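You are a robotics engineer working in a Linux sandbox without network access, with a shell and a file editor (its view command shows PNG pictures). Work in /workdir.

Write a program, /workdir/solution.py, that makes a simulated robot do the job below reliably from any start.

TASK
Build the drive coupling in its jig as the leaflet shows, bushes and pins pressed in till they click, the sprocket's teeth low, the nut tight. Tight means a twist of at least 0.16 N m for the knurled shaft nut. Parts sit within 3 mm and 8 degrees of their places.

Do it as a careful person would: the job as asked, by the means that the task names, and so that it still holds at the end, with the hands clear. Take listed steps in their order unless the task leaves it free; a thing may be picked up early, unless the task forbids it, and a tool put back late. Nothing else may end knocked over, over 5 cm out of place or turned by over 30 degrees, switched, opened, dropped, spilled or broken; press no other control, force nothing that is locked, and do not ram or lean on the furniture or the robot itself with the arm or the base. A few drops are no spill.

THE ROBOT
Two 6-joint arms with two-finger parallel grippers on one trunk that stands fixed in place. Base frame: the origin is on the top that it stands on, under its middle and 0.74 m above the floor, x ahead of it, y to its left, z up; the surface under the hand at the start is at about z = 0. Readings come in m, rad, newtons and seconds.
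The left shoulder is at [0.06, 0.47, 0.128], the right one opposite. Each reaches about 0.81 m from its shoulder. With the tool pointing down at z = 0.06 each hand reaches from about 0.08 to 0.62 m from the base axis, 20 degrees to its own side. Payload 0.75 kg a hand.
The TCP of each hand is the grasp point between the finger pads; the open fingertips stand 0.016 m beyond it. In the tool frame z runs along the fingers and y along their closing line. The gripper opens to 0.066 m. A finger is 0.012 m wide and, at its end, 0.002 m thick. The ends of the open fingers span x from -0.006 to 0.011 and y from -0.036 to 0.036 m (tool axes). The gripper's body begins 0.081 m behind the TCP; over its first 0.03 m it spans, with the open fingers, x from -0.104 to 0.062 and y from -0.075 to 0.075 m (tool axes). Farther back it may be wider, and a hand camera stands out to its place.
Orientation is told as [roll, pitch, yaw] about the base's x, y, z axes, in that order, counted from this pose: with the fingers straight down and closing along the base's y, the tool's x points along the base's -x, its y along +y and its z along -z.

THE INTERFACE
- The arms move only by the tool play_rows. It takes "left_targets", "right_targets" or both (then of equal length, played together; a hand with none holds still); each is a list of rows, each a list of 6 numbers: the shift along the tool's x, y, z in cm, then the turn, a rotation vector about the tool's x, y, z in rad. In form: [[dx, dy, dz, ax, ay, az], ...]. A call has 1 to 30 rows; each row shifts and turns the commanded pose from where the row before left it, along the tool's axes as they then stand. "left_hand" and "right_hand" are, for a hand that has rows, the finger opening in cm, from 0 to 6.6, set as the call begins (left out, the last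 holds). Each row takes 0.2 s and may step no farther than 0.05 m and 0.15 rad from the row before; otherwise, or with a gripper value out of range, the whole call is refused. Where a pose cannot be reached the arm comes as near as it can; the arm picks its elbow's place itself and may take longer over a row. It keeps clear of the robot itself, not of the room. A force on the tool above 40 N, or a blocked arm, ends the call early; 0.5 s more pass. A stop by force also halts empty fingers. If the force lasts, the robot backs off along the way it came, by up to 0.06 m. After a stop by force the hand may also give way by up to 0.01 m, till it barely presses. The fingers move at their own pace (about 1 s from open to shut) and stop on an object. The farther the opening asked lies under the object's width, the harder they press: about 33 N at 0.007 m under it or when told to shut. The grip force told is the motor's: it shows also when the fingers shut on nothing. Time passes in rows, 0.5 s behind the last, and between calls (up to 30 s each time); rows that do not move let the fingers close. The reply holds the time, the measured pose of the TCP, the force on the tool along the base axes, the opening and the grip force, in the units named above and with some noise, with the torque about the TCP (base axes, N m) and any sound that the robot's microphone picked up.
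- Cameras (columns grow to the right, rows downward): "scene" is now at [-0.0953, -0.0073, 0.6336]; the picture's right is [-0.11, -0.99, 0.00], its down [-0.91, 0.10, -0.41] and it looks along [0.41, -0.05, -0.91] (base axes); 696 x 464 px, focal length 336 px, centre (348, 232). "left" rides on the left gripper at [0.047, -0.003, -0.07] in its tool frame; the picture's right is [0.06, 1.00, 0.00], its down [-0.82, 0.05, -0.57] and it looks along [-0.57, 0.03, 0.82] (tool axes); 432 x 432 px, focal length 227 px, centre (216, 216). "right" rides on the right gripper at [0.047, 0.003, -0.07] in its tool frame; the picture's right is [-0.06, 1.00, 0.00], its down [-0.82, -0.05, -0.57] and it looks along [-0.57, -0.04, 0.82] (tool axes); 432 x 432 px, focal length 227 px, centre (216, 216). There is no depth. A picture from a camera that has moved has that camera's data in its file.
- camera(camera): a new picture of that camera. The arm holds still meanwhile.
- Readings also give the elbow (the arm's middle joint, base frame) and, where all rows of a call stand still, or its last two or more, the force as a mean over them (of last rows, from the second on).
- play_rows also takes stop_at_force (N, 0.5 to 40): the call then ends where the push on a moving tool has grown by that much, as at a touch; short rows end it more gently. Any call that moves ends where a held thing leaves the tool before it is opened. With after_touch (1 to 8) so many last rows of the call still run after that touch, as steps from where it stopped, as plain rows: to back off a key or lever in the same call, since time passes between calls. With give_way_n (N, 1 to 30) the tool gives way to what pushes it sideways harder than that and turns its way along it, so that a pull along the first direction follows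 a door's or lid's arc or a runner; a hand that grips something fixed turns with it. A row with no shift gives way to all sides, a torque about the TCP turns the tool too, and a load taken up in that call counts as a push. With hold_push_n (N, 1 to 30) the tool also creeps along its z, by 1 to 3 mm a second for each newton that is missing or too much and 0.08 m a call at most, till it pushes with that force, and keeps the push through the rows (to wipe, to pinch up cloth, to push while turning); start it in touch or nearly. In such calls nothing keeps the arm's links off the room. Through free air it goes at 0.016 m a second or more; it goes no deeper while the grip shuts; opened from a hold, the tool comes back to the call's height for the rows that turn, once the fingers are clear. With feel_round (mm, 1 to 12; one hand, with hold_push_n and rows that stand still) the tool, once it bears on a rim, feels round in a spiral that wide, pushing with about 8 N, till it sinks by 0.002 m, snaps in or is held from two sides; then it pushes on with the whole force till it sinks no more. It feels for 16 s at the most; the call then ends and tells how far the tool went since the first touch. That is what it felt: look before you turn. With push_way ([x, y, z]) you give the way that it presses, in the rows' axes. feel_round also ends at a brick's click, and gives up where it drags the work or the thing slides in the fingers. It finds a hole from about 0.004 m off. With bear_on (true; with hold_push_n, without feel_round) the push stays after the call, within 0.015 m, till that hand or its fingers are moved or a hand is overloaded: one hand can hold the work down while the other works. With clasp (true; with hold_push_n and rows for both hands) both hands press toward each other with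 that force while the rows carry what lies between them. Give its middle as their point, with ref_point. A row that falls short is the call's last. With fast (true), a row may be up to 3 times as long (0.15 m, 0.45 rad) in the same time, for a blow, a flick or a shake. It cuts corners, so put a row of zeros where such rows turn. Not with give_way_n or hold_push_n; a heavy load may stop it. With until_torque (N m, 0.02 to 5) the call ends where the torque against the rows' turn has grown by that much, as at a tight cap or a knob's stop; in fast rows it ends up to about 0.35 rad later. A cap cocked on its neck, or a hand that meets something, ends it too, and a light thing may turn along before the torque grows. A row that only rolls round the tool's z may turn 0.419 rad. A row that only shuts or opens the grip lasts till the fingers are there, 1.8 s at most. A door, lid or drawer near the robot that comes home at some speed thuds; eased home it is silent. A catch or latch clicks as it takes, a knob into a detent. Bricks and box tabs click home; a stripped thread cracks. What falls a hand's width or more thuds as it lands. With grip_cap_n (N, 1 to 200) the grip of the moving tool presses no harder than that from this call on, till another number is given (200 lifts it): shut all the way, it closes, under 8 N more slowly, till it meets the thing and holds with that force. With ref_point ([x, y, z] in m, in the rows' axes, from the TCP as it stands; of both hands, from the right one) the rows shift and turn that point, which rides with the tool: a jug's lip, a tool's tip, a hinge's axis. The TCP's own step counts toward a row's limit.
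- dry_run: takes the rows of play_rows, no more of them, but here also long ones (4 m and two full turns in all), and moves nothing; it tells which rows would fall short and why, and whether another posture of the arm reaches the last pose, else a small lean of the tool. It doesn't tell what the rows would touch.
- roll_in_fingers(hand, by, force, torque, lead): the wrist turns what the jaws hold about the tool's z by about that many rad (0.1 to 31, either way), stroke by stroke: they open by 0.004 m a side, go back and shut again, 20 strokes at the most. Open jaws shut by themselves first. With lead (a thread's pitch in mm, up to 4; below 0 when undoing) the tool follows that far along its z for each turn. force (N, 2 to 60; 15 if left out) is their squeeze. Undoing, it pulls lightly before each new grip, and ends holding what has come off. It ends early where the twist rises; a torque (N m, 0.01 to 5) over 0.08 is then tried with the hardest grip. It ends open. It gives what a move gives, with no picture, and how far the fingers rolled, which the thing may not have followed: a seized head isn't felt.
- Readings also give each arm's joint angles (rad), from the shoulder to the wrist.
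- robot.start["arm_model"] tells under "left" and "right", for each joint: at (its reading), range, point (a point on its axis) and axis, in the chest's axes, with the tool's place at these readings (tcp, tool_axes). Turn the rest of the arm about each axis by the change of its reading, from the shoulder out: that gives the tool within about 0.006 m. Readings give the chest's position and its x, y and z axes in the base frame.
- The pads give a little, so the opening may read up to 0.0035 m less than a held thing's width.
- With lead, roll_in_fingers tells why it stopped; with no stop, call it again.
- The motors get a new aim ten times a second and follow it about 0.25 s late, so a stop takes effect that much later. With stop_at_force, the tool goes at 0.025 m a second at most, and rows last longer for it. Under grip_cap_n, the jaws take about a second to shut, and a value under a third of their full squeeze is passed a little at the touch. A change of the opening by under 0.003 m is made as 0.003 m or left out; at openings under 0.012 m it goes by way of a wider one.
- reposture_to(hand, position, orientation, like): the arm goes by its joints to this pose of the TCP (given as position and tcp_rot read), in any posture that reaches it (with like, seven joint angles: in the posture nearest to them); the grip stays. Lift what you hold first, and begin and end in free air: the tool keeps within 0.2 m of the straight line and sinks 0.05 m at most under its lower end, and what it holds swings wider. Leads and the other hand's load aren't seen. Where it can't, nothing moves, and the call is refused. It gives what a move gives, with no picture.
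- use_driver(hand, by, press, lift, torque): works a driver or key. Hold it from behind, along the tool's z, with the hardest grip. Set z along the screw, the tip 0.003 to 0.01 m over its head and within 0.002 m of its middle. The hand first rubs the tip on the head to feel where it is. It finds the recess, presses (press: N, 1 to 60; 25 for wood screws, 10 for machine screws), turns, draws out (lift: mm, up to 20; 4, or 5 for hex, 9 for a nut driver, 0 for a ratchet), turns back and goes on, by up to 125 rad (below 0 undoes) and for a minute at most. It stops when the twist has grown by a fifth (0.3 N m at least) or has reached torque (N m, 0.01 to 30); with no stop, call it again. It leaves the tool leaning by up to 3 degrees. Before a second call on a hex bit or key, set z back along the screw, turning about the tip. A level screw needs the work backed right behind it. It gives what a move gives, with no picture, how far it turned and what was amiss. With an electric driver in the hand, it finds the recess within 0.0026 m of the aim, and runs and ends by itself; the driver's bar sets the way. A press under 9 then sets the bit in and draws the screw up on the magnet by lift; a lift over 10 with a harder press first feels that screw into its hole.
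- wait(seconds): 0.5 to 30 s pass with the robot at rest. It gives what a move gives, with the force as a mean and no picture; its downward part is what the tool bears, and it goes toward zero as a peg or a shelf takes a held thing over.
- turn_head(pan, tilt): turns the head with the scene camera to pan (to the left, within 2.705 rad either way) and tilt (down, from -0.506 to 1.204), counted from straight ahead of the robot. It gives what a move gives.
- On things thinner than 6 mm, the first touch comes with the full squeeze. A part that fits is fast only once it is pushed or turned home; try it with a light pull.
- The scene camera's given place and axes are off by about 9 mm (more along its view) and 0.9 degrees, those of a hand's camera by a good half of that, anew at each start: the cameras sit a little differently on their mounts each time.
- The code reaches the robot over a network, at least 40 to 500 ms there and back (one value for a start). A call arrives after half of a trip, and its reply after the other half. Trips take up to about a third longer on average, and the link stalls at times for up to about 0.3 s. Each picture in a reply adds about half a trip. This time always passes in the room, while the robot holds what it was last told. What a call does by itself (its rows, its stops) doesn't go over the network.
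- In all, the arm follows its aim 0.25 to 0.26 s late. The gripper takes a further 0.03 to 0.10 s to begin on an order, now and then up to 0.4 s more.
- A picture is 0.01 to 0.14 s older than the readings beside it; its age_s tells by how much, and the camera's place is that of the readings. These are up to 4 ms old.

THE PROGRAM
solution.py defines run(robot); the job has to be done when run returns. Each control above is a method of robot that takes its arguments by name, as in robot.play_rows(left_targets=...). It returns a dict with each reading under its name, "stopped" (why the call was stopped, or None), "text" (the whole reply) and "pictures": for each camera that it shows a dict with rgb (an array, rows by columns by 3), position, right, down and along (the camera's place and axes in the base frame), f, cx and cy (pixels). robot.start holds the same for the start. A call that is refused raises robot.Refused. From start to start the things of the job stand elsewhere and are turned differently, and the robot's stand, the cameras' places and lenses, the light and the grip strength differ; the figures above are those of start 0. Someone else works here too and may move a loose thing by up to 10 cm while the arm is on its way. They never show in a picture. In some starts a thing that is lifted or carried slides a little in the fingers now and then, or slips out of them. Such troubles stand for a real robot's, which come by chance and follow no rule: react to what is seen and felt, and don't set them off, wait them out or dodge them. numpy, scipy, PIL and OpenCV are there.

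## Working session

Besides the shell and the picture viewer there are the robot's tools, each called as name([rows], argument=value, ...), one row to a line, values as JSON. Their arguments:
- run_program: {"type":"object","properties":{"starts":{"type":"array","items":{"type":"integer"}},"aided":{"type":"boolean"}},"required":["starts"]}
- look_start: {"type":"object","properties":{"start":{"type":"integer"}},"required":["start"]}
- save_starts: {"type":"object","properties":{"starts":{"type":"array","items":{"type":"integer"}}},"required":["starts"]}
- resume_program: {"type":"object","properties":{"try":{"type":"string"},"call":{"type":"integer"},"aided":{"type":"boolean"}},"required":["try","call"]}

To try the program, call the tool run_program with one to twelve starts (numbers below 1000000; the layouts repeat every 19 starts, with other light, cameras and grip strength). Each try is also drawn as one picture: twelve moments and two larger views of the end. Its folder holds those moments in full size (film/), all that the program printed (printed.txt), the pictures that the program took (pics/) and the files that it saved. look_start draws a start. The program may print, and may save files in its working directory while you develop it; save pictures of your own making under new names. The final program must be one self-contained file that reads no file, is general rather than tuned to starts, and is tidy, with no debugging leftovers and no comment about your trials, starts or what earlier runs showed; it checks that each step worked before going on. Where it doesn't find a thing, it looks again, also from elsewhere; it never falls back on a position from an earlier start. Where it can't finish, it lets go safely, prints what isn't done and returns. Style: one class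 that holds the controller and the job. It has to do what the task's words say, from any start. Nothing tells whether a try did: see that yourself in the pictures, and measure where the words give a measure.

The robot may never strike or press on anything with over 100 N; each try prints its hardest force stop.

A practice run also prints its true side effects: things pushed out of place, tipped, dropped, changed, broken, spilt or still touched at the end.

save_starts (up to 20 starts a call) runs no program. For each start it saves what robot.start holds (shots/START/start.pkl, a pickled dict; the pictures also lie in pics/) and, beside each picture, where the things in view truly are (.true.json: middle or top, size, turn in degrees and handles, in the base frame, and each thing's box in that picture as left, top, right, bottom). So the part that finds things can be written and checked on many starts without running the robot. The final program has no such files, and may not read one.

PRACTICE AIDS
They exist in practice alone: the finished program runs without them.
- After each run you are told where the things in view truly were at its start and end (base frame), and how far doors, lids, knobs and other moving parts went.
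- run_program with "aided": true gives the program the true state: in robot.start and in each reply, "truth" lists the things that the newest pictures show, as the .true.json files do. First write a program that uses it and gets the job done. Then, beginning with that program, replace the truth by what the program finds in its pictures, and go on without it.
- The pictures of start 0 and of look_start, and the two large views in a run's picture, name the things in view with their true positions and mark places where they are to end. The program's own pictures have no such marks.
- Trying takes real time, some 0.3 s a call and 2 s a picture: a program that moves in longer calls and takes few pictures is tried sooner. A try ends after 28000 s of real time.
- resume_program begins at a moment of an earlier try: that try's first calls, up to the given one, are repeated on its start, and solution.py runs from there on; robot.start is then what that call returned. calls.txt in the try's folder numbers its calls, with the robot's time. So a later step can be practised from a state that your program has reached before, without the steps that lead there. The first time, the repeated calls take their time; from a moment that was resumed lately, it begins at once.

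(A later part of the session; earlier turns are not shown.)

```bash
cd /workdir && cat src/a_head.py src/b_parts.py src/c_vision.py
```

```text
"""Build the drive coupling in its jig, in the leaflet's order.

The arms' joint errors and the hand cameras' mounts are calibrated on the lower hub and on
the fingers. Every part is then found, measured and checked by fitting its outline to pictures.
Poses are 4x4 matrices; lengths are in metres and angles in radians unless noted.
"""
from collections import namedtuple
from functools import lru_cache
from itertools import cycle
from types import SimpleNamespace

import cv2
import numpy as np
from scipy.ndimage import distance_transform_edt, map_coordinates
from scipy.optimize import least_squares
from scipy.spatial.transform import Rotation

MM = 1e-3
DEG = np.pi / 180
UP = np.array([0.0, 0.0, 1.0])
HANDS = ("left", "right")


# ---------------------------------------------------------------- poses

def pose(position=(0, 0, 0), rotation=None):
    matrix = np.eye(4)
    matrix[:3, 3] = position
    if rotation is not None:
        matrix[:3, :3] = rotation
    return matrix


def shift(x=0.0, y=0.0, z=0.0):
    return pose((x, y, z))


def turn_y(angle):
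    c, s = np.cos(angle), np.sin(angle)
    return np.array([[c, 0, s, 0], [0, 1, 0, 0], [-s, 0, c, 0], [0, 0, 0, 1.0]])


def turn_z(angle):
    c, s = np.cos(angle), np.sin(angle)
    return np.array([[c, -s, 0, 0], [s, c, 0, 0], [0, 0, 1, 0], [0, 0, 0, 1.0]])


def inverse(matrix):
    return pose(-matrix[:3, :3].T @ matrix[:3, 3], matrix[:3, :3].T)


def carry(matrix, points):
    return np.asarray(points) @ matrix[:3, :3].T + matrix[:3, 3]


def from_twist(twist):
    return pose(twist[:3], cv2.Rodrigues(np.array(twist[3:], float))[0])


def to_twist(matrix):
    return np.r_[matrix[:3, 3], Rotation.from_matrix(matrix[:3, :3]).as_rotvec()]


def adjoint(matrix):
    """The matrix that takes a twist from a frame to its parent."""
    rotation = matrix[:3, :3]
    return np.block([[rotation, np.cross(matrix[:3, 3], rotation.T).T], [np.zeros((3, 3)), rotation]])


def heading(vector):
    return float(np.arctan2(vector[1], vector[0]))


def wrap(angle, period=2 * np.pi):
    return (angle + period / 2) % period - period / 2


def flat_gap(a, b):
    """Horizontal distance between two poses."""
    return float(np.hypot(*(a[:2, 3] - b[:2, 3])))


def lean(a, b):
    """Angle between the z axes of two poses."""
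    return float(np.arccos(np.clip(a[:3, 2] @ b[:3, 2], -1, 1)))


def swing(a, b):
    """The least rotation that takes direction a to direction b."""
    axis = np.cross(a, b)
    size = np.linalg.norm(axis)
    return from_twist(np.r_[0, 0, 0, axis * np.arctan2(size, np.dot(a, b)) / max(size, 1e-12)])


# ---------------------------------------------------------------- parts

# A shape is a set of upright cylinders, plus circles drawn on their faces and straight edges.
# A cylinder's `edges` name those that show in a picture: t(op), b(ottom), s(ides).
# A line with a depth tops a wall, whose foot is the outline where the wall faces the eye.
# `squash` scales a soft shape along its y.
Solid = namedtuple("Solid", "radius bottom top edges x y")
Circle = namedtuple("Circle", "radius z x y facing")
Line = namedtuple("Line", "start end depth", defaults=(0.0,))
Shape = namedtuple("Shape", "solids circles lines squash", defaults=((), (), 1.0))


def solid(radius, bottom, top, edges="tbs", at=(0, 0)):
    return Solid(radius * MM, bottom * MM, top * MM, edges, at[0] * MM, at[1] * MM)


def circle(radius, z, at=(0, 0), facing=1):
    return Circle(radius * MM, z * MM, at[0] * MM, at[1] * MM, facing)


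def bore(radius, top):
    return circle(radius, top), circle(radius, 0, facing=-1)


def teeth(count, root, tip, bottom, top):
    """The edges of a wheel's teeth; root and tip are each a radius and half a tooth's width there."""
    flank = np.array([(root[0], -root[1], top), (tip[0], -tip[1], top)]) * MM
    tooth = np.vstack([flank, flank[::-1] * [1, -1, 1]])
    corners = np.vstack([carry(turn_z(2 * np.pi * i / count), tooth) for i in range(count)])
    return tuple(Line(a, b, (top - bottom) * MM) for a, b in zip(corners, np.roll(corners, -1, axis=0)))


def raised(shape, z, at=(0, 0)):
    """The shape moved by so many millimetres."""
    dx, dy, dz = at[0] * MM, at[1] * MM, z * MM
    return Shape(
        tuple(s._replace(bottom=s.bottom + dz, top=s.top + dz, x=s.x + dx, y=s.y + dy) for s in shape.solids),
        tuple(c._replace(z=c.z + dz, x=c.x + dx, y=c.y + dy) for c in shape.circles))


def height(shape):
    return max(s.top for s in shape.solids)


def radius(shape):
    return max(s.radius for s in shape.solids)


HOLES = [(38 * np.cos(a), 38 * np.sin(a)) for a in np.pi / 4 + np.arange(4) * np.pi / 2]
HUB_FACE = 59 * MM

# The lower hub's origin is on its face; every other part's is under its foot.
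SHAPES = {
    "lower hub": Shape((solid(54.9, -18, 0, "t"), solid(14.7, 0, 14.8, "t")),
                       tuple(circle(10.1, 0, at) for at in HOLES)),
    "upper hub": Shape((solid(54.9, 0, 12.2, "t"), solid(19, 12.2, 26.1), solid(8, 26.1, 65.3, "ts"),
                        solid(4.6, 65.3, 78.3, "ts")), tuple(circle(5.35, 12.2, at) for at in HOLES)),
    "ring": Shape((solid(21.9, 0, 9),), bore(15.8, 9)),
    "bush": Shape((solid(9.7, 0, 16.5), solid(12.1, 16.5, 24.5)), bore(5.7, 24.5)),
    "pin": Shape((solid(4.4, 0, 34), solid(8.2, 34, 45.6, "bs"), solid(7.5, 45.6, 47, "t"))),
    "bearing": Shape((solid(17.4, 0, 11),), bore(8.5, 11) + bore(11.3, 11) + bore(15.5, 11)),
    "collar": Shape((solid(12.45, 0, 13.8),), bore(8.45, 13.8)),
    "sprocket": Shape((solid(25, 0, 4.2, ""), solid(15.4, 4.2, 16, "t")), (circle(8.65, 16),),
                      teeth(17, (23.7, 3.5), (28.2, 1.1), 2.4, 4.2)),
    "nut": Shape((solid(10, 0, 5), solid(14.3, 5, 16)), bore(5.55, 16)),
}
YAWS = {"upper hub": range(-42, 46, 6), "sprocket": range(-9, 12, 3)}
LOOSE = tuple(kind for kind in SHAPES if kind != "lower hub")
JIG = Shape((solid(60, -59, -49), solid(55, -18, 0), solid(15, 0, 15))
            + tuple(solid(18, -59, -49, at=(x, y)) for x in (-46, -23, 0, 23, 46) for y in (-58, -35, 35, 58)))


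# How each part can rest on the bench: its pose over the spot under its middle. A part that
# lies points its top along x.
def standing(kind, inverted=False):
    return shift(z=height(SHAPES[kind])) @ turn_y(np.pi) if inverted else np.eye(4)


def lying(kind, slope, middle):
    return shift(z=middle * MM) @ turn_y(np.pi / 2 - slope * DEG) @ shift(z=-height(SHAPES[kind]) / 2)


STANCES = {kind: {"upright": standing(kind)} for kind in LOOSE}
STANCES["pin"] = {"lying": lying("pin", 6, 7.3)}

# From a pin that lies on the bench to one whose shank rests on the jig's plate.
PROPPED = shift(z=40 * MM) @ turn_y(13 * DEG) @ shift(z=-40 * MM)

# Corners of a finger's silhouette, from its outer edge round the tip to its inner edge; y
# counts from the pad.
FINGER = np.array([[13.3, 15.5, -15], [7.6, 0.28, 16], [-2.27, -0.08, 14.9], [-15.3, 3.6, -20]]) * MM


def finger_corners(opening):
    return [(FINGER + [0, opening / 2, 0]) * [1, side, 1] for side in (1, -1)]


def finger_shape(opening):
    return Shape((), lines=tuple(Line(c[i], c[i + 1]) for c in finger_corners(opening) for i in range(3)))


# ---------------------------------------------------------------- pictures

BENCH_RGB = np.array([92.0, 112.0, 134.0], np.float32)

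# `quality` is the share of an outline that lies on edges; `evidence` also grows with its length.
Fit = namedtuple("Fit", "pose quality evidence covariance")


def told_pose(picture):
    left, _, right = np.linalg.svd(np.array([picture["right"], picture["down"], picture["along"]]).T)
    return pose(picture["position"], left @ right)


def make_view(picture, camera_pose):
    """A picture with its camera's pose, its gradients and a mask of what is hidden in it."""
    rgb = np.asarray(picture["rgb"], np.float32)
    smooth = cv2.GaussianBlur((rgb / 255) ** 0.8, (0, 0), 0.7)
    return SimpleNamespace(
        rgb=rgb, pose=camera_pose, f=picture["f"], centre=np.array([picture["cx"], picture["cy"]]) - 0.5,
        gx=cv2.Sobel(smooth, cv2.CV_32F, 1, 0) / 8, gy=cv2.Sobel(smooth, cv2.CV_32F, 0, 1) / 8,
        hidden=np.zeros(rgb.shape[:2], bool))


def heed_tint(view):
    """Let edges count more by warmth than by light, so that highlights on steel do not pass for them."""
    red, _, blue = np.moveaxis(cv2.GaussianBlur(view.rgb, (0, 0), 0.7), -1, 0)
    warmth = (red - blue) / (red + blue + 6)
    view.gx = np.dstack([0.3 * view.gx, 0.45 * cv2.Sobel(warmth, cv2.CV_32F, 1, 0)])
    view.gy = np.dstack([0.3 * view.gy, 0.45 * cv2.Sobel(warmth, cv2.CV_32F, 0, 1)])


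def project(view, points):
    local = carry(inverse(view.pose), points)
    return view.centre + view.f * local[..., :2] / np.maximum(local[..., 2:], 5 * MM)


def rays(view, pixels):
    pixels = np.asarray(pixels, float)
    return np.concatenate([(pixels - view.centre) / view.f, np.ones_like(pixels[..., :1])], -1) @ view.pose[:3, :3].T


def on_level(view, pixels, z):
    """Where the pixels' rays meet the level z."""
    ray = rays(view, pixels)
    return view.pose[:3, 3] + ray * (z - view.pose[2, 3]) / np.minimum(ray[..., 2:], -1e-3)


def in_sight(view, pixels):
    rows, columns = view.hidden.shape
    u, v = np.round(pixels).astype(int).T
    seen = (u > 2) & (v > 2) & (u < columns - 3) & (v < rows - 3)
    seen[seen] = ~view.hidden[v[seen], u[seen]]
    return seen


def sample(image, pixels):
    pixels = np.asarray(pixels, np.float32)
    return cv2.remap(image, pixels[..., 0], pixels[..., 1], cv2.INTER_LINEAR, borderMode=cv2.BORDER_CONSTANT)


def paint(view, polygons, grow=0):
    canvas = np.zeros(view.hidden.shape, np.uint8)
    for polygon in polygons:
        outward = polygon - polygon.mean(0)
        inset = polygon - 0.5 * outward / (np.linalg.norm(outward, axis=1, keepdims=True) + 1e-9)
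        corners = np.round(np.clip(inset, -3000, 3000) * 8).astype(np.int32)
        cv2.fillConvexPoly(canvas, cv2.convexHull(corners), 1, shift=3)
    if grow:
        canvas = cv2.dilate(canvas, np.ones((2 * grow + 1,) * 2, np.uint8))
    return canvas > 0


def silhouette(view, shape, place, grow=0):
    angles = np.arange(24) * np.pi / 12
    polygons = []
    for s in shape.solids:
        rim = np.c_[s.x + s.radius * np.cos(angles), s.y + s.radius * np.sin(angles)]
        points = carry(place, np.vstack([np.c_[rim, np.full(24, z)] for z in (s.bottom, s.top)]))
        points = points[carry(inverse(view.pose), points)[:, 2] > 5 * MM]
        if len(points) > 2:
            polygons.append(project(view, points))
    return paint(view, polygons, grow)


def finger_silhouette(view, tool, opening):
    polygons = []
    for corners in finger_corners(opening):
        outer, front, back, inner = project(view, carry(tool, corners))
        ends = [a + (b - a) * 900 / np.linalg.norm(b - a) for a, b in ((front, outer), (back, inner))]
        polygons.append(np.array([ends[0], front, back, ends[1]]))
    return paint(view, polygons, grow=2)


def unobscured(points, eye, solids):
    """Which of the points no cylinder hides from the eye."""
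    sight, free, skin = eye - points, np.ones(len(points), bool), 0.2 * MM
    a = (sight[:, :2] ** 2).sum(1) + 1e-12
    rise = np.where(abs(sight[:, 2]) < 1e-9, 1e-9, sight[:, 2])
    for s in solids:
        offset = points[:, :2] - (s.x, s.y)
        b = (offset * sight[:, :2]).sum(1)
        root = np.sqrt(np.maximum(b * b - a * ((offset ** 2).sum(1) - (s.radius - skin) ** 2), 0))
        low, high = (s.bottom + skin - points[:, 2]) / rise, (s.top - skin - points[:, 2]) / rise
        enter = np.maximum(np.maximum((-b - root) / a, np.minimum(low, high)), 0)
        leave = np.minimum((-b + root) / a, np.maximum(low, high))
        free &= leave <= enter
    return free


def outline(shape, eye, focal):
    """Points and tangents of the edges seen from the eye, all in the shape's frame."""
    density = focal / max(np.linalg.norm(eye), 0.05) / 2.5
    points, tangents = [np.zeros((0, 3))], [np.zeros((0, 3))]

    def add_circle(size, centre, near_side_only=False):
        count = int(np.clip(2 * np.pi * size * density, 16, 120))
        angles = np.arange(count) * 2 * np.pi / count
        outward = np.c_[np.cos(angles), np.sin(angles), 0 * angles]
        if near_side_only:
            outward = outward[outward @ (eye - centre) > size]
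        points.append(centre + size * outward)
        tangents.append(np.cross(UP, outward))

    def add_line(start, end, count):
        points.append(start + (np.arange(count)[:, None] + 0.5) / count * (end - start))
        tangents.append(np.tile((end - start) / np.linalg.norm(end - start), (count, 1)))

    for s in shape.solids:
        if "t" in s.edges:
            add_circle(s.radius, np.array([s.x, s.y, s.top]), eye[2] < s.top)
        if "b" in s.edges:
            add_circle(s.radius, np.array([s.x, s.y, s.bottom]), eye[2] > s.bottom)
        toward = eye[:2] - (s.x, s.y)
        distance = np.hypot(*toward)
        if "s" in s.edges and distance > 1.2 * s.radius:
            count = int(max(2, (s.top - s.bottom) * density * distance / np.linalg.norm(eye)))
            for side in (1, -1):
                angle = heading(toward) + side * np.arccos(s.radius / distance)
                foot = np.array([s.x + s.radius * np.cos(angle), s.y + s.radius * np.sin(angle), s.bottom])
                add_line(foot, foot + (s.top - s.bottom) * UP, count)
    for c in shape.circles:
        if (eye[2] - c.z) * c.facing > 0:
            add_circle(c.radius, np.array([c.x, c.y, c.z]))
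    for start, end, depth in shape.lines:
        (dx, dy, _), (ex, ey, _) = end - start, eye - start
        drop = depth * UP * (dy * ex > dx * ey)
        add_line(start - drop, end - drop, int(np.linalg.norm(end - start) / MM))
    points, tangents = np.vstack(points), np.vstack(tangents)
    free = unobscured(points, eye, shape.solids)
    return np.array([points[free], tangents[free]])


def visible_edges(view, shape, place):
    """The outline's points that the picture shows, with their pixels and normals."""
    scale = np.array([1, shape.squash, 1])
    points, tangents = scale * outline(shape, (inverse(place) @ view.pose)[:3, 3] / scale, view.f)
    pixels = project(view, carry(place, points))
    along = project(view, carry(place, points + 0.1 * MM * tangents)) - pixels
    normals = along[:, ::-1] * [1, -1] / (np.linalg.norm(along, axis=1, keepdims=True) + 1e-12)
    seen = in_sight(view, pixels)
    return points[seen], pixels[seen], normals[seen]


def edge_strength(view, pixels, normals):
    """The colour gradient across and along each edge, at a row of pixels for each."""
    gx, gy = sample(view.gx, pixels), sample(view.gy, pixels)
    nx, ny = normals[:, None, :1], normals[:, None, 1:]
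    return np.linalg.norm(gx * nx + gy * ny, axis=2), np.linalg.norm(gx * ny - gy * nx, axis=2)


def slide_outline(view, shape, place, reach):
    """Slide the outline up to `reach` pixels over the picture; give its best score and the pose there."""
    points, pixels, normals = visible_edges(view, shape, place)
    if len(points) < 12:
        return 0.0, place
    steps = np.arange(-reach, reach + 0.1, 1.5)
    offsets = np.stack(np.meshgrid(steps, steps), -1).reshape(-1, 2)
    stride = 1 + len(points) // 120
    across, along = edge_strength(view, pixels[::stride, None] + offsets, normals[::stride])
    scores = (np.maximum(across - along, 0) / (across + 0.03)).mean(0)
    middle, eye = pixels.mean(0), pose(view.pose[:3, 3])
    turn = swing(rays(view, middle), rays(view, middle + offsets[scores.argmax()]))
    return float(scores.max()), eye @ turn @ inverse(eye) @ place


def fit_outline(view, shape, place, doubt, prior=None, axes=None, spans=(5, 4, 3, 2, 2, 1.5, 1.5)):
    """Refine a pose on the picture's edges.

    `doubt` is the prior's spread along and about `axes` (its own if left out), in mm and degrees.
    """
    prior = place if prior is None else prior
    spread = np.multiply(doubt, [MM] * 3 + [DEG] * 3)
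    pull = adjoint(np.eye(4) if axes is None else inverse(axes) @ prior) / spread[:, None]
    pull = pull.T @ pull
    for span in spans:
        points, pixels, normals = visible_edges(view, shape, place)
        if len(points) < 12:
            return Fit(place, 0.0, 0.0, np.linalg.inv(pull))
        steps = np.arange(-span - 0.5, span + 0.6, 0.5)
        across, along = edge_strength(view, pixels[:, None] + steps[:, None] * normals[:, None], normals)
        inner = across[:, 1:-1]
        peaks = inner * (inner >= across[:, :-2]) * (inner > across[:, 2:]) * (inner > 1.5 * along[:, 1:-1])
        index, best = np.arange(len(points)), (peaks * np.exp(-0.5 * (steps[1:-1] / span) ** 2)).argmax(1)
        before, peak, after = (across[index, best + k] for k in range(3))
        trust = (peaks.max(1) > 0) * peak ** 2 / (peak ** 2 + 0.012 ** 2)
        miss = steps[best + 1] + np.clip(0.25 * (before - after) / np.minimum(before - 2 * peak + after, -1e-9), -1, 1)
        relative = inverse(view.pose) @ place
        local = carry(relative, points)
        slope = np.c_[normals, -(normals * local[:, :2]).sum(1) / local[:, 2]] * (view.f / local[:, 2:])
        slope = slope @ relative[:3, :3]
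        jacobian = np.c_[slope, np.cross(points, slope)]
        home, step = to_twist(inverse(place) @ prior), np.zeros(6)
        for _ in range(4):
            weight = trust / (1 + ((miss - jacobian @ step) / (0.3 * span)) ** 2)
            normal_matrix = jacobian.T @ (jacobian * weight[:, None]) + pull
            step = np.linalg.solve(normal_matrix, jacobian.T @ (weight * miss) + pull @ home)
        place = place @ from_twist(step)
    quality = float(np.mean(trust * (abs(miss - jacobian @ step) < 1)))
    return Fit(place, quality, (quality - 0.3) * len(points), np.linalg.inv(normal_matrix))


def best_fit(fits):
    return max(fits, key=lambda fit: fit.evidence, default=None)


def fit_resting(view, shape, start, reach, yaws=(0,), doubt=(10, 10, 1.5, 0.4, 0.4, 10)):
    """Fit a shape that rests as at `start`, but may lie some pixels off and be turned by so many degrees."""
    middle = carry(start, (0, 0, height(shape) / 2))
    tries = []
    for yaw in yaws:
        turned = pose(middle) @ turn_z(yaw * DEG) @ pose(-middle) @ start
        score, slid = slide_outline(view, shape, turned, reach)
        spot = on_level(view, project(view, carry(slid, (0, 0, height(shape) / 2))), middle[2])
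        tries.append((score, pose(spot - middle) @ turned))
    tries.sort(key=lambda pair: -pair[0])
    return best_fit(fit_outline(view, shape, place, doubt, axes=pose(place[:3, 3])) for _, place in tries[:3])


def classify_pixels(view):
    """Masks of what stands out from the blue bench, and of its colours, evened for light and cast."""
    rgb = cv2.GaussianBlur(view.rgb, (0, 0), 0.6)
    rows, columns = view.hidden.shape
    spots = on_level(view, np.stack(np.meshgrid(np.arange(columns), np.arange(rows)), -1), 0.0)
    within = (spots[..., 0] > -0.2) & (spots[..., 0] < 0.75) & (abs(spots[..., 1]) < 0.7) & ~view.hidden
    tint = (rgb[..., 0] - rgb[..., 2]) / (rgb[..., 0] + rgb[..., 2] + 6)
    usual = np.percentile(tint[within], 25) if within.any() else 0.0
    bare = (within & (abs(tint - usual) < 0.06)).astype(np.float32)[..., None]
    size = int(np.clip(0.06 * view.f / view.pose[2, 3], 15, 60)) | 1
    total = np.dstack([rgb * bare, bare])
    total = cv2.blur(cv2.blur(total, (size, size)), (size, size)) + 0.01 * total.mean((0, 1)) + 1e-6
    red, green, blue = np.moveaxis(rgb * BENCH_RGB * total[..., 3:] / total[..., :3], -1, 0)
    warmth, light = (red - blue) / (red + blue + 6), (red + green + blue) / BENCH_RGB.sum()
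    ruddy = (red - green) / (red + green + 6)
    thing = within & ((warmth > -0.085) | (light < 0.52) | (light > 1.4))
    return SimpleNamespace(thing=thing, bare=within & ~thing, spots=spots, warmth=warmth, light=light, ruddy=ruddy)
```

```bash
cd /workdir && cat src/d_arm.py src/e_find.py src/f_room.py
```

```text
# ---------------------------------------------------------------- arms

# Joints: waist, shoulder, elbow, forearm roll, wrist pitch, wrist roll.
SHOULDERS = {"left": np.array([0.06, 0.47, 0.1279]), "right": np.array([0.06, -0.47, 0.1279])}
SENSES = {"left": np.array([-1, 1, 1, -1, 1, -1.0]), "right": np.ones(6)}
UPPER_ARM, FOREARM, WRIST, ELBOW_BEND = 0.30586, 0.3, 0.1997, 0.19595
LOWEST = np.array([-3.0, -1.75, 0.36, -2.95, 0.3, -2.95])
HIGHEST = np.array([3.0, 1.16, 3.0, 2.95, 2.12, 2.95])
DOWN = turn_y(np.pi)


def links(hand, joints):
    """The frames of the six joints and of the tool."""
    q = joints * SENSES[hand]
    waist = pose(SHOULDERS[hand]) @ turn_z(q[0])
    shoulder = waist @ turn_y(q[1] + ELBOW_BEND)
    elbow = shoulder @ shift(z=UPPER_ARM) @ turn_y(q[2] - ELBOW_BEND)
    forearm = elbow @ shift(z=FOREARM) @ turn_z(q[3])
    wrist = forearm @ turn_y(q[4])
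    palm = wrist @ turn_z(q[5])
    return waist, shoulder, elbow, forearm, wrist, palm, palm @ shift(z=WRIST)


def forward(hand, joints):
    return links(hand, joints)[-1]


def backward(hand, tool):
    """The joints that give a tool pose; the elbow is straight if it is out of reach."""
    wrist = tool[:3, 3] - WRIST * tool[:3, 2] - SHOULDERS[hand]
    bend = np.arccos(np.clip((wrist @ wrist - UPPER_ARM ** 2 - FOREARM ** 2) / (2 * UPPER_ARM * FOREARM), -1, 1))
    rise = np.arctan2(np.hypot(*wrist[:2]), wrist[2]) - np.arctan2(FOREARM * np.sin(bend),
                                                                   UPPER_ARM + FOREARM * np.cos(bend))
    rest = (turn_z(heading(wrist)) @ turn_y(rise + bend)).T[:3, :3] @ tool[:3, :3]
    return SENSES[hand] * [heading(wrist), rise - ELBOW_BEND, bend + ELBOW_BEND, heading(rest[:, 2]),
                           np.arccos(np.clip(rest[2, 2], -1, 1)), np.arctan2(rest[2, 1], -rest[2, 0])]


def leeway(joints):
    """How far the joints are inside their ranges."""
    return float(min((joints - LOWEST).min(), (HIGHEST - joints).min()))


def joint_axes(hand, frames):
    return np.array([f[:3, i] for f, i in zip(frames, (2, 1, 1, 2, 1, 2))]) * SENSES[hand][:, None]


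def leverage(hand, joints):
    """Torque on each joint for a force and torque at the TCP."""
    frames = links(hand, joints)
    axes = joint_axes(hand, frames)
    return np.c_[np.cross(axes, [frames[-1][:3, 3] - f[:3, 3] for f in frames[:6]]), axes]


def weight_torques(hand, joints, load=0.0):
    frames = links(hand, joints)
    axes, origins = joint_axes(hand, frames), np.array([f[:3, 3] for f in frames[:6]])
    torques = np.zeros(6)
    for link, mass, middle in ((1, 0.8, (0, 0, 0.2)), (2, 0.75, (0, 0, 0.17)), (5, 0.7, (-0.005, 0, 0.08)),
                               (5, load, (0, 0, WRIST))):
        arms = carry(frames[link], middle) - origins[:link + 1]
        torques[:link + 1] -= 9.81 * mass * (arms[:, 1] * axes[:link + 1, 0] - arms[:, 0] * axes[:link + 1, 1])
    return torques


def read_pose(reply, hand):
    return pose(reply[hand + "_position"], Rotation.from_euler("xyz", reply[hand + "_tcp_rot"]).as_matrix()) @ DOWN
# ---------------------------------------------------------------- finding parts

# Ranges of light, warmth and ruddiness that tell the parts' materials apart.
LOOKS = {
    "upper hub": ((0.9, 9), (-0.1, 0.09), (-1, 0.05)),
    "ring": ((0.55, 1.8), (0.15, 1), (0.07, 1)),
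    "bush": ((0, 0.75), (-0.15, 0.1), (-1, 0.07)),
    "pin": ((0.85, 9), (-0.1, 0.07), (-1, 0.05)),
    "bearing": ((0.8, 2.5), (-0.04, 0.25), (0.06, 1)),
    "collar": ((0.55, 1.8), (0.08, 1), (0, 0.24)),
    "sprocket": ((0, 0.9), (-0.15, 0.1), (-1, 0.07)),
    "nut": ((0.85, 9), (-0.1, 0.07), (-1, 0.05)),
}


def blobs(view, mask):
    """The mask's patches with their holes filled: each a crop of the view, its slices, its pixels and its area."""
    contours = cv2.findContours(mask.astype(np.uint8), cv2.RETR_EXTERNAL, cv2.CHAIN_APPROX_NONE)[0]
    for contour in contours:
        x, y, wide, tall = cv2.boundingRect(contour)
        pad = max(wide, tall) // 2
        x0, y0 = max(x - pad, 0), max(y - pad, 0)
        window = np.s_[y0:y + tall + pad, x0:x + wide + pad]
        crop = SimpleNamespace(pose=view.pose, f=view.f, centre=view.centre - (x0, y0), hidden=view.hidden[window])
        filled = cv2.drawContours(np.zeros(crop.hidden.shape, np.uint8), [contour - (x0, y0)], 0, 1, -1) > 0
        ray = rays(view, (x + wide / 2, y + tall / 2))
        area = filled.sum() * (view.pose[2, 3] / ray[2] / view.f) ** 2 / np.linalg.norm(ray)
        if filled.sum() > 25:
            yield crop, window, filled, area


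def middle_of(mask):
    return np.argwhere(mask).mean(0)[::-1]


def match_silhouette(crop, filled, shape, rest):
    """Lay a resting shape over a patch; give their overlap and its pose."""
    level = carry(rest, (0, 0, height(shape) / 2))[2]
    lies = abs(rest[2, 2]) < 0.9

    def moments(mask):
        spots = on_level(crop, np.argwhere(mask)[:, ::-1], level)[:, :2]
        return spots.mean(0), heading(np.linalg.eigh(np.cov(spots.T))[1][:, 1]) if lies else 0.0

    (middle, direction), matches = moments(filled), []
    for yaw in (direction, direction + np.pi) if lies else (0.0,):
        spot = middle
        for _ in range(4):
            place = shift(*spot) @ turn_z(yaw) @ rest
            blurred, drawn = (silhouette(crop, shape, place, grow) & ~crop.hidden for grow in (1, 0))
            matches += [((mask & filled).sum() / (mask | filled).sum(), place) for mask in (blurred, drawn)]
            if drawn.sum() > 5:
                drawn_middle, drawn_direction = moments(drawn)
                spot, yaw = spot + middle - drawn_middle, yaw + wrap(direction - drawn_direction, np.pi)
    return max(matches, key=lambda match: match[0])


def find_parts(view, pixels):
    """The loose parts that a picture shows on the bench; one that touches something else is told by its colour."""
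    found, square = [], np.ones((3, 3), np.uint8)
    left = pixels.thing.copy()
    for mask in (pixels.thing, pixels.light > 1.25, pixels.light < 0.6, pixels.warmth > 0.12):
        split = mask is not pixels.thing
        mask = cv2.morphologyEx((mask & left).astype(np.uint8), cv2.MORPH_OPEN if split else cv2.MORPH_CLOSE, square)
        for crop, window, filled, area in blobs(view, mask):
            around = (cv2.dilate(filled.astype(np.uint8), square, iterations=3) > 0) & ~filled
            if not 150e-6 < area < 0.013 or (split and pixels.bare[window][around].mean() < 0.35):
                continue
            own = filled & pixels.thing[window]
            looks = [np.percentile(image[window][own], share)
                     for image, share in ((pixels.light, 60), (pixels.warmth, 60), (pixels.ruddy, 90))]
            guesses = [(*match_silhouette(crop, filled, SHAPES[kind], rest), kind, stance)
                       for kind in LOOSE if all(low < look < high for look, (low, high) in zip(looks, LOOKS[kind]))
                       for stance, rest in STANCES[kind].items()]
            overlap, place, kind, stance = max(guesses, key=lambda guess: guess[0], default=(0, None, None, None))
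            if overlap > (0.72 if split else 0.56):
                left[window] &= ~filled
                shown = in_sight(view, project(view, shape_points(SHAPES[kind], place)[:, :3])).mean()
                found.append(SimpleNamespace(kind=kind, stance=stance, pose=place, overlap=overlap,
                                             clear=overlap * np.sqrt(shown) > 0.7, doubt=0, seen_close=False))
    return found


def apart(a, b):
    """Distance between the middles of two parts."""
    return flat_gap(*(part.pose @ shift(z=height(SHAPES[part.kind]) / 2) for part in (a, b)))


def find_hub(view, pixels):
    """The lower hub: the bright disc whose edges fit it best."""
    shape, fits = SHAPES["lower hub"], []
    bright = (pixels.thing & (pixels.light > 1.1) & (abs(pixels.warmth) < 0.12)).astype(np.uint8)
    for _, window, filled, area in blobs(view, cv2.morphologyEx(bright, cv2.MORPH_OPEN, np.ones((5, 5), np.uint8))):
        if 0.004 < area < 0.02:
            spot = on_level(view, middle_of(filled) + (window[1].start, window[0].start), HUB_FACE)
            tries = [slide_outline(view, shape, pose(spot) @ turn_z(yaw), 9) for yaw in np.arange(-45, 45, 10) * DEG]
            fits.append(fit_outline(view, shape, max(tries, key=lambda t: t[0])[1],
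                                    (10, 10, 3, 0.5, 0.5, 10), spans=(3, 2, 2, 1.5)))
    return max(fits, key=lambda fit: fit.quality, default=None)
# ---------------------------------------------------------------- free room

# Obstacles are upright columns: x, y, radius, bottom, top.
ROBOT_COLUMNS = np.array(
    [(0, 0, 0.055, 0, 0.02), (0, 0, 0.04, 0, 0.12)]
    + [(-0.4 * z, 0, 0.04, z - 0.05, z + 0.05) for z in np.arange(0.1, 0.6, 0.07)]
    + [(x, y, size, 0, top) for y in (-0.47, 0.47)
       for x, size, top in ((0.06, 0.112, 0.085), (0.06, 0.075, 0.16), (-0.09, 0.075, 0.09))])
GRID_CORNER, GRID_STEP, GRID_SHAPE = np.array([-0.3, -0.75, 0.005]), 0.01, (115, 151, 33)
LEAFLET_LEAN = 0.48

# Between the fingertips: the middle of the pads, and the spot that the hand rolls about.
PAD_TIP = np.array([2.6, 0, 16]) * MM
ROLL_TIP = np.array([-1.0, 0, 16]) * MM


def columns(shape, place):
    rows = []
    for s in shape.solids:
        ends = carry(place, [(s.x, s.y, z) for z in (s.bottom, (s.bottom + s.top) / 2, s.top)])
        if abs(place[2, 2]) > 0.95:
            rows.append((*ends[1, :2], s.radius, ends[:, 2].min(), ends[:, 2].max()))
        else:
            rows += [(x, y, s.radius, z - s.radius, z + s.radius) for x, y, z in ends]
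    return np.array(rows)


@lru_cache
def gripper_points(opening):
    """Points on the gripper in the tool frame; the fourth value is the room that each needs."""
    points = []
    for back in (0, 8, 16, 26, 36, 50, 66, 82):
        points += [(x, side * (opening / MM / 2 + y), 16 - back, back / 16)
                   for x in (-3 - 0.3 * back, 2, 8 + 0.24 * back) for y in (0, min(2 + 0.42 * back, 24))
                   for side in (1, -1)]
    points += [(x, y, z, 8) for x in (-25, 0, 25) for y in range(-75, 76, 25) for z in (-83, -125)]
    points += [(x, y, z, 8) for x in (45, 68) for y in (-12, 12) for z in (-68, -100)]
    points += [(x, y, z, 8) for x in (-113, -82, -50) for y in (-35, 0, 35) for z in (-96, -152)]
    points += [(0, 0, z, 45) for z in (-160, -200)]
    return np.array(points) * MM


def shape_points(shape, place):
    angles = np.arange(12) * np.pi / 6
    points = [(s.radius * np.cos(a), s.radius * np.sin(a), z)
              for s in shape.solids for z in (s.bottom, s.top) for a in angles]
    return np.c_[carry(place, points), np.zeros(len(points))]


def column_gaps(points, obstacles):
    """Each point's distance from the nearest column."""
    x, y, size, bottom, top = obstacles.T
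    beside = np.hypot(points[:, :1] - x, points[:, 1:2] - y) - size
    beyond = np.maximum(points[:, 2:] - top, bottom - points[:, 2:])
    return np.where((beside > 0) & (beyond > 0), np.hypot(beside, beyond), np.maximum(beside, beyond)).min(1)


def clutter_field(view, pixels, known):
    """Distances to whatever else stands on the bench, taken as tall as the picture allows.

    Small things and the wooden block are low, and the pale leaflet leans away on its stand.
    """
    square = np.ones((3, 3), np.uint8)
    cells = GRID_CORNER + GRID_STEP * np.moveaxis(np.indices(GRID_SHAPE, np.float32), 0, -1)
    u, v = np.moveaxis(np.round(project(view, cells)).astype(np.int32), -1, 0)
    u, v = np.clip(u, 0, known.shape[1] - 1), np.clip(v, 0, known.shape[0] - 1)

    def patches(mask, least, most, grow):
        chosen = np.zeros(mask.shape, np.uint8)
        for _, window, filled, area in blobs(view, cv2.morphologyEx(mask.astype(np.uint8), cv2.MORPH_OPEN, square)):
            if least < area < most:
                cv2.fillConvexPoly(chosen[window], cv2.convexHull(np.argwhere(filled)[:, ::-1]), 1)
        return cv2.dilate(chosen, square, iterations=grow) > 0

    wooden = pixels.thing & (pixels.warmth > 0.13) & (0.28 * pixels.warmth < pixels.ruddy) & (pixels.ruddy < 0.2)
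    unknown = ~pixels.bare & ~known & ~patches(wooden, 0.006, 0.02, 4)
    unknown = cv2.morphologyEx(unknown.astype(np.uint8), cv2.MORPH_OPEN, square) > 0
    pale = patches(pixels.thing & (pixels.light > 1.15) & (abs(pixels.warmth) < 0.15), 0.02, np.inf, 3)
    taken = np.cumprod(unknown[v, u], axis=2, dtype=bool)
    taken[patches(unknown, 0, 0.002, 1)[v, u][..., 0], 2:] = False
    leaflet = (pale & unknown)[v, u][..., 0]
    for level in range(1, GRID_SHAPE[2]):
        taken[..., level] &= np.roll(leaflet, round(LEAFLET_LEAN * level), axis=0) | ~leaflet
    taken[patches(wooden, 0.006, 0.02, 1)[v, u][..., :3].all(2), :3] = True
    for x, y, size, *_ in ROBOT_COLUMNS:
        taken[np.hypot(cells[:, :, 0, 0] - x, cells[:, :, 0, 1] - y) < size + 0.035] = False
    return (distance_transform_edt(~taken) - 0.5).astype(np.float32) * GRID_STEP


def clutter_gaps(points, field):
    cells = (points - GRID_CORNER) / GRID_STEP
    above = np.maximum(cells[:, 2] - GRID_SHAPE[2] + 1, 0) * GRID_STEP
    return map_coordinates(field, cells.T, order=1, mode="nearest") + above
```

```bash
cd /workdir && sed -n 1,270p src/g_job.py
```

```text
# ---------------------------------------------------------------- the job

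# Where the fingertips end above a part's foot and the width that they hold there (in mm), the
# part's mass, and the tool's leans from the part's axis at the jig (in degrees, with their costs).
Grip = namedtuple("Grip", "tips width mass leans")
UPRIGHT = {0: 0, 15: 5, -15: 5}
GRIPS = {
    "ring": Grip(1, 44, 0.06, UPRIGHT),
    "bush": Grip(16.5, 24, 0.01, UPRIGHT),
    "upper hub": Grip(30, 16, 0.4, UPRIGHT),
    "pin": Grip(34.5, 17, 0.04, {54: 0, 62: 1, 48: 1}),
    "bearing": Grip(1, 35, 0.05, UPRIGHT),
    "collar": Grip(1.5, 25, 0.03, UPRIGHT),
    "sprocket": Grip(6.5, 30, 0.08, UPRIGHT),
    "nut": Grip(1.5, 28, 0.06, {0: 0}),
}

# Further leans for merely moving a part on the bench; a lying one can also be taken a little from the side.
BENCH_LEANS = {"upright": {0: 0, 15: 1, 28: 2, 40: 5}, "lying": {84: 0, 69: 1, 99: 1, 54: 2, 114: 2}}
SIDE_LEANS = {"upright": {0: 0}, "lying": {0: 0, 8: 1.5, -8: 1.5, 15: 3, -15: 3}}

# The leaflet's steps: the part, its places on the lower hub, and the heights over the hub's face
# of its foot when it is home, when it begins to fit, and when it clears all (in mm).
Step = namedtuple("Step", "kind places seat mouth clear")
MIDDLE = [(0, 0)]
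STEPS = (
    Step("ring", MIDDLE, 0, 15, 15),
    Step("bush", HOLES, -17.2, 0, 0),
    Step("upper hub", MIDDLE, 9, 15, 15),
    Step("pin", HOLES, -13.3, 21, 21),
    Step("bearing", MIDDLE, 35, 74, 87),
    Step("collar", MIDDLE, 46, 74, 87),
    Step("sprocket", MIDDLE, 60, 74, 87),
    Step("nut", MIDDLE, 76, 87, 87),
)
PUSH_FITS = ("bush", "pin")

# How far apart the fingertips stand to press on a part, and how high over its foot (in mm).
PRESSES = {"ring": (35, 9), "bush": (14, 24.5), "upper hub": (24, 26), "pin": (4, 47), "bearing": (24, 11),
           "collar": (20, 14), "sprocket": (22, 16), "nut": (18, 16)}

# The joints trail their aims by a droop for each N m of weight and by the play of their friction.
DROOP = np.array([0, 3, 3, 10, 10, 0]) * 1e-3
PLAY = np.array([4, 9, 8, 1.5, 2, 5]) * 1e-3
NEAR_ENOUGH = np.array([4, 7, 6, 15, 15, 7]) * 1e-3
ROLL = np.array([0, 0, 0, 0, 0, 1.0])
ROCK = 0.013 * ROLL
FINE = [1, 3, 4]

# An arm's errors: six joint offsets, the fingers' place on the wrist, and the sag of three joints.
USUAL_ERRORS = np.r_[np.zeros(6), 1.1 * MM, 0.5 * MM, 0, 0.2 * DEG, 0, 0, 0, 0, -0.4 * DEG]
ERROR_SPREAD = np.r_[np.array([1, 1, 1, 3, 3, 3]) * DEG, [0.7 * MM] * 3, np.array([0.5, 0.5, 0.5, 0.05, 0.1, 0.5]) * DEG]

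# The nut: the twist that counts as tight (N m), its pitch, the turn that runs it down, and one stroke of the wrist.
TWIST, PITCH, THREAD, STROKE = 0.16, 1.5 * MM, 38, 5.6

OPEN = 0.066
WIDE = 0.05
HOVER = 0.045
DETOUR = 4
HEAD_POSES = ((0.0, 1.1), (0.15, 1.0), (-0.15, 1.2))
LOOKOUTS = ((0.12, 0.32), (0.08, 0.16), (0.2, 0.04), (0.28, 0.16), (0.44, 0.05), (0.44, 0.22), (0.28, 0.32),
            (0.44, 0.4), (0.28, 0.48), (0.42, 0.56), (-0.04, 0.28))
Plan = namedtuple("Plan", "cost hand grasp tool")


def true_pose(hand, joints, torques, errors):
    sag = np.r_[0, errors[12:], errors[14], 0] * torques
    return forward(hand, joints + errors[:6] + sag) @ from_twist(errors[6:12])


def grasp_pose(kind, tilt):
    """The tool's pose on a part: the pads pinch its axis a little behind their tips."""
    depth = 6 * MM
    rise = 0 if kind == "pin" else 4 * MM * abs(np.sin(tilt * DEG))
    tip = ROLL_TIP if kind == "nut" else PAD_TIP
    return shift(z=GRIPS[kind].tips * MM + depth + rise) @ turn_y(tilt * DEG) @ DOWN @ pose(depth * UP - tip)


def bench_grasps(part):
    """All the ways to hold a part for moving it, with their costs."""
    return [(turn_z(side * DEG) @ grasp_pose(part.kind, tilt) @ shift(z=-0.2 * abs(side) * MM), cost + side_cost)
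            for size, cost in BENCH_LEANS[part.stance].items() for tilt in {size, -size}
            for side, side_cost in SIDE_LEANS[part.stance].items()]


def spins(place, count=24):
    return [place @ turn_z(angle) for angle in np.arange(count) * 2 * np.pi / count]


class Setback(Exception):
    """A step did not work and has to be tried again."""


class CouplingBuilder:
    def __init__(self, robot):
        self.robot = robot
        self.reply = robot.start
        self.arms = {hand: SimpleNamespace(
            aim=self.joints(hand), sense=np.zeros(6), stuck=np.zeros(6), errors=USUAL_ERRORS, held=None,
            mount=inverse(read_pose(robot.start, hand)) @ told_pose(robot.start["pictures"][hand])) for hand in HANDS}
        self.hub = None
        self.ready = False
        self.tight = False
        self.head_poses = cycle(HEAD_POSES)
        self.search_offsets = cycle((0.0, 0.04, -0.04))
        self.vain_searches = 0
        self.fitted = []
        self.parts = []
        self.misses = []
        self.unsure = []
        self.dead_ends = []
        self.sightings = []
        self.sounds = []
        self.scene_error = np.eye(4)
        self.clutter = np.ones(GRID_SHAPE, np.float32)

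    # ------------------------------------------------------------ where the arms are

    def joints(self, hand):
        return backward(hand, read_pose(self.reply, hand))

    def torques(self, hand, joints):
        held = self.arms[hand].held
        return weight_torques(hand, joints, GRIPS[held.kind].mass if held else 0.0)

    def tool(self, hand, joints=None):
        """Where the fingers truly are at these readings of the joints."""
        joints = self.joints(hand) if joints is None else joints
        return true_pose(hand, joints, self.torques(hand, joints), self.arms[hand].errors)

    def joints_for(self, hand, tool):
        errors = self.arms[hand].errors
        joints = backward(hand, tool @ inverse(from_twist(errors[6:12]))) - errors[:6]
        return joints - np.r_[0, errors[12:], errors[14], 0] * self.torques(hand, joints)

    def width(self, hand):
        return self.reply[hand + "_gripper_width"]

    # ------------------------------------------------------------ moving

    def play(self, hand, aims, **options):
        """Send the joints' aims as rows."""
        arm, rows = self.arms[hand], []
        for aim in aims:
            count = 1
            while True:
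                tools = [forward(hand, joints) for joints in np.linspace(arm.aim, aim, count + 1)]
                steps = np.array([to_twist(inverse(a) @ b) for a, b in zip(tools, tools[1:])])
                if (np.linalg.norm(steps.reshape(-1, 2, 3), axis=2) < (0.048, 0.148)).all():
                    break
                count += 1
            rows += (steps * [100, 100, 100, 1, 1, 1]).tolist()
            arm.aim = aim
        for first in range(0, len(rows), 30):
            self.reply = self.robot.play_rows(**{hand + "_targets": rows[first:first + 30]}, **options)
            self.listen()
            reason = self.reply["stopped"]
            if reason:
                self.take_aim(hand)
                raise Setback(f"the {hand} arm was stopped: {reason}")
        if "out of reach" in self.reply["text"]:
            self.take_aim(hand)

    def rock(self, hand, aims):
        """Play small steps while rocking the hand, as the arm overlooks them otherwise."""
        self.play(hand, [aim + ROCK * (-1) ** i for i, aim in enumerate(aims)] + [aims[-1]])

    def follow(self, hand, path):
        """Lead the joints along a path, ahead of it by their droop and play."""
        arm, begin = self.arms[hand], self.joints(hand)
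        slack = np.clip(begin - arm.aim - DROOP * self.torques(hand, begin), -2.2 * PLAY, 2.2 * PLAY)
        aims, last = [], begin
        for joints in path:
            moving = abs(joints - last) > 2e-4
            sense = np.where(moving, np.sign(joints - last), arm.sense)
            slack = np.where(sense != arm.sense, -sense * PLAY, slack - sense * moving * arm.stuck * 0.25 * PLAY)
            arm.sense, arm.stuck, last = sense, np.zeros(6), np.where(moving, joints, last)
            aims.append(joints - DROOP * self.torques(hand, joints) - slack)
        self.play(hand, aims)
        arm.stuck = (abs(self.joints(hand) - begin) < 0.25 * abs(last - begin)).astype(float)

    def slide(self, hand, target, pace=0.012):
        """Move the tool along a straight line, easing out at its end."""
        begin = self.tool(hand)
        twist = to_twist(inverse(begin) @ target)
        count = int(2 + max(np.linalg.norm(twist[:3]) / pace, np.linalg.norm(twist[3:]) / 0.08))
        shares = np.sin(np.linspace(0, np.pi / 2, count + 1)[1:])
        self.follow(hand, [self.joints_for(hand, begin @ from_twist(twist * s)) for s in shares])

    def fine_turns(self, hand, point, way):
        """The turns of shoulder, forearm and wrist that move a point of the tool by a small way."""
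        joints, turns = self.joints(hand), np.zeros(6)
        here = carry(self.tool(hand, joints), point)
        slopes = np.array([carry(self.tool(hand, joints + 1e-3 * unit), point) - here
                           for unit in np.eye(6)[FINE]]).T / 1e-3
        turns[FINE] = slopes.T @ np.linalg.solve(slopes @ slopes.T + 1e-4 * np.eye(3), way)
        return turns

    def softness(self, hand):
        """How much more the hand gives way at a long reach than at a middling one."""
        return float(np.clip((leverage(hand, self.joints(hand))[1, 2] / 0.42) ** 2, 1, 2))

    def home_in(self, hand, target, point=PAD_TIP, gap=0.0, run_up=8 * MM, pace=1.6 * MM):
        """Bring a point of the tool down to a gap over its place, or to a light touch just short of that.

        The joints that stick most are set first and then left slack. The shoulder alone lowers
        the hand, and the wrist keeps it on its line.
        """
        arm, goal = self.arms[hand], carry(target, point) + gap * UP
        self.dead_ends.append((hand, target))
        start = self.joints_for(hand, target) + self.fine_turns(hand, point, (gap + run_up) * UP)
        for _ in range(4):
            now = self.joints(hand)
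            off = abs(start - now) > NEAR_ENOUGH
            if not off.any():
                break
            self.follow(hand, [now + share * off * (start - now) for share in (0.4, 0.75, 0.93, 1)])
        now = self.joints(hand)
        aim = np.r_[(now - DROOP * self.torques(hand, now) + 0.7 * PLAY * [0, 1, 0, 0, 0, 0])[:3], arm.aim[3:]]
        arm.sense = np.array([0, 1.0, 0, 0, 0, 0])
        miss, lag, give = goal - carry(self.tool(hand), point), 0.0, self.softness(hand) * MM
        for count in range(16):
            gain, drop, before = max(1 / (count + 1.2), 0.3), np.clip(-miss[2], 0, pace), miss[2]
            aim = aim + self.fine_turns(hand, point, np.r_[gain * miss[:2], -drop])
            self.rock(hand, [aim, aim])
            miss = goal - carry(self.tool(hand), point)
            aside, lag = np.hypot(*miss[:2]), max(lag + drop - 2 * (miss[2] - before), 0)
            touches = lag > 4.5 * give and miss[2] > -5 * MM and aside < 3 * MM
            if touches:
                self.rock(hand, [aim + self.fine_turns(hand, point, lag * UP)] * 2)
            if touches or (count and miss[2] > -0.7 * MM and aside < (1.3 + 0.1 * count) * MM):
                self.dead_ends.pop()
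                return
            if lag > 11 * give:
                break
        raise Setback("the hand is held up")

    def push(self, hand, target, force):
        """Press down on a pose with the shoulder and the elbow, so that the wrist does not shove sideways."""
        arm = self.arms[hand]
        joints = self.joints_for(hand, shift(z=(self.tool(hand) - target)[2, 3]) @ target)
        load = -force * leverage(hand, joints)[:, 2] * [0, 1, 1, 0, 0, 0]
        aim = joints + DROOP * (1.35 * load - self.torques(hand, joints)) + 0.6 * PLAY * np.sign(load)
        self.play(hand, np.linspace(arm.aim, aim, 6)[[1, 2, 3, 4, 5, 5]])
        arm.sense = np.zeros(6)

    def grip(self, hand, opening):
        self.play(hand, [self.arms[hand].aim], **{hand + "_hand": opening * 100})

    def take_aim(self, hand):
        """Tell the arm to stay where it is without pressing, so that its aim is known."""
        arm, joints = self.arms[hand], self.joints(hand)
        arm.aim, arm.sense = joints - DROOP * self.torques(hand, joints), np.zeros(6)
        tool = forward(hand, arm.aim)
        turn = Rotation.from_matrix((tool @ DOWN)[:3, :3]).as_euler("xyz")
        try:
            self.reply = self.robot.reposture_to(hand=hand, position=tool[:3, 3].tolist(), orientation=turn.tolist())
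            self.listen()
        except self.robot.Refused:
            arm.aim = joints

    def listen(self):
        self.sounds += [sound for sound in [self.reply.get("heard")] if sound]

    # ------------------------------------------------------------ finding a way

    def assembly(self):
        """The shape of what is built so far, on the lower hub's face."""
        shapes = [SHAPES["lower hub"]] + [raised(SHAPES[step.kind], step.seat, at) for step, at in self.fitted]
```

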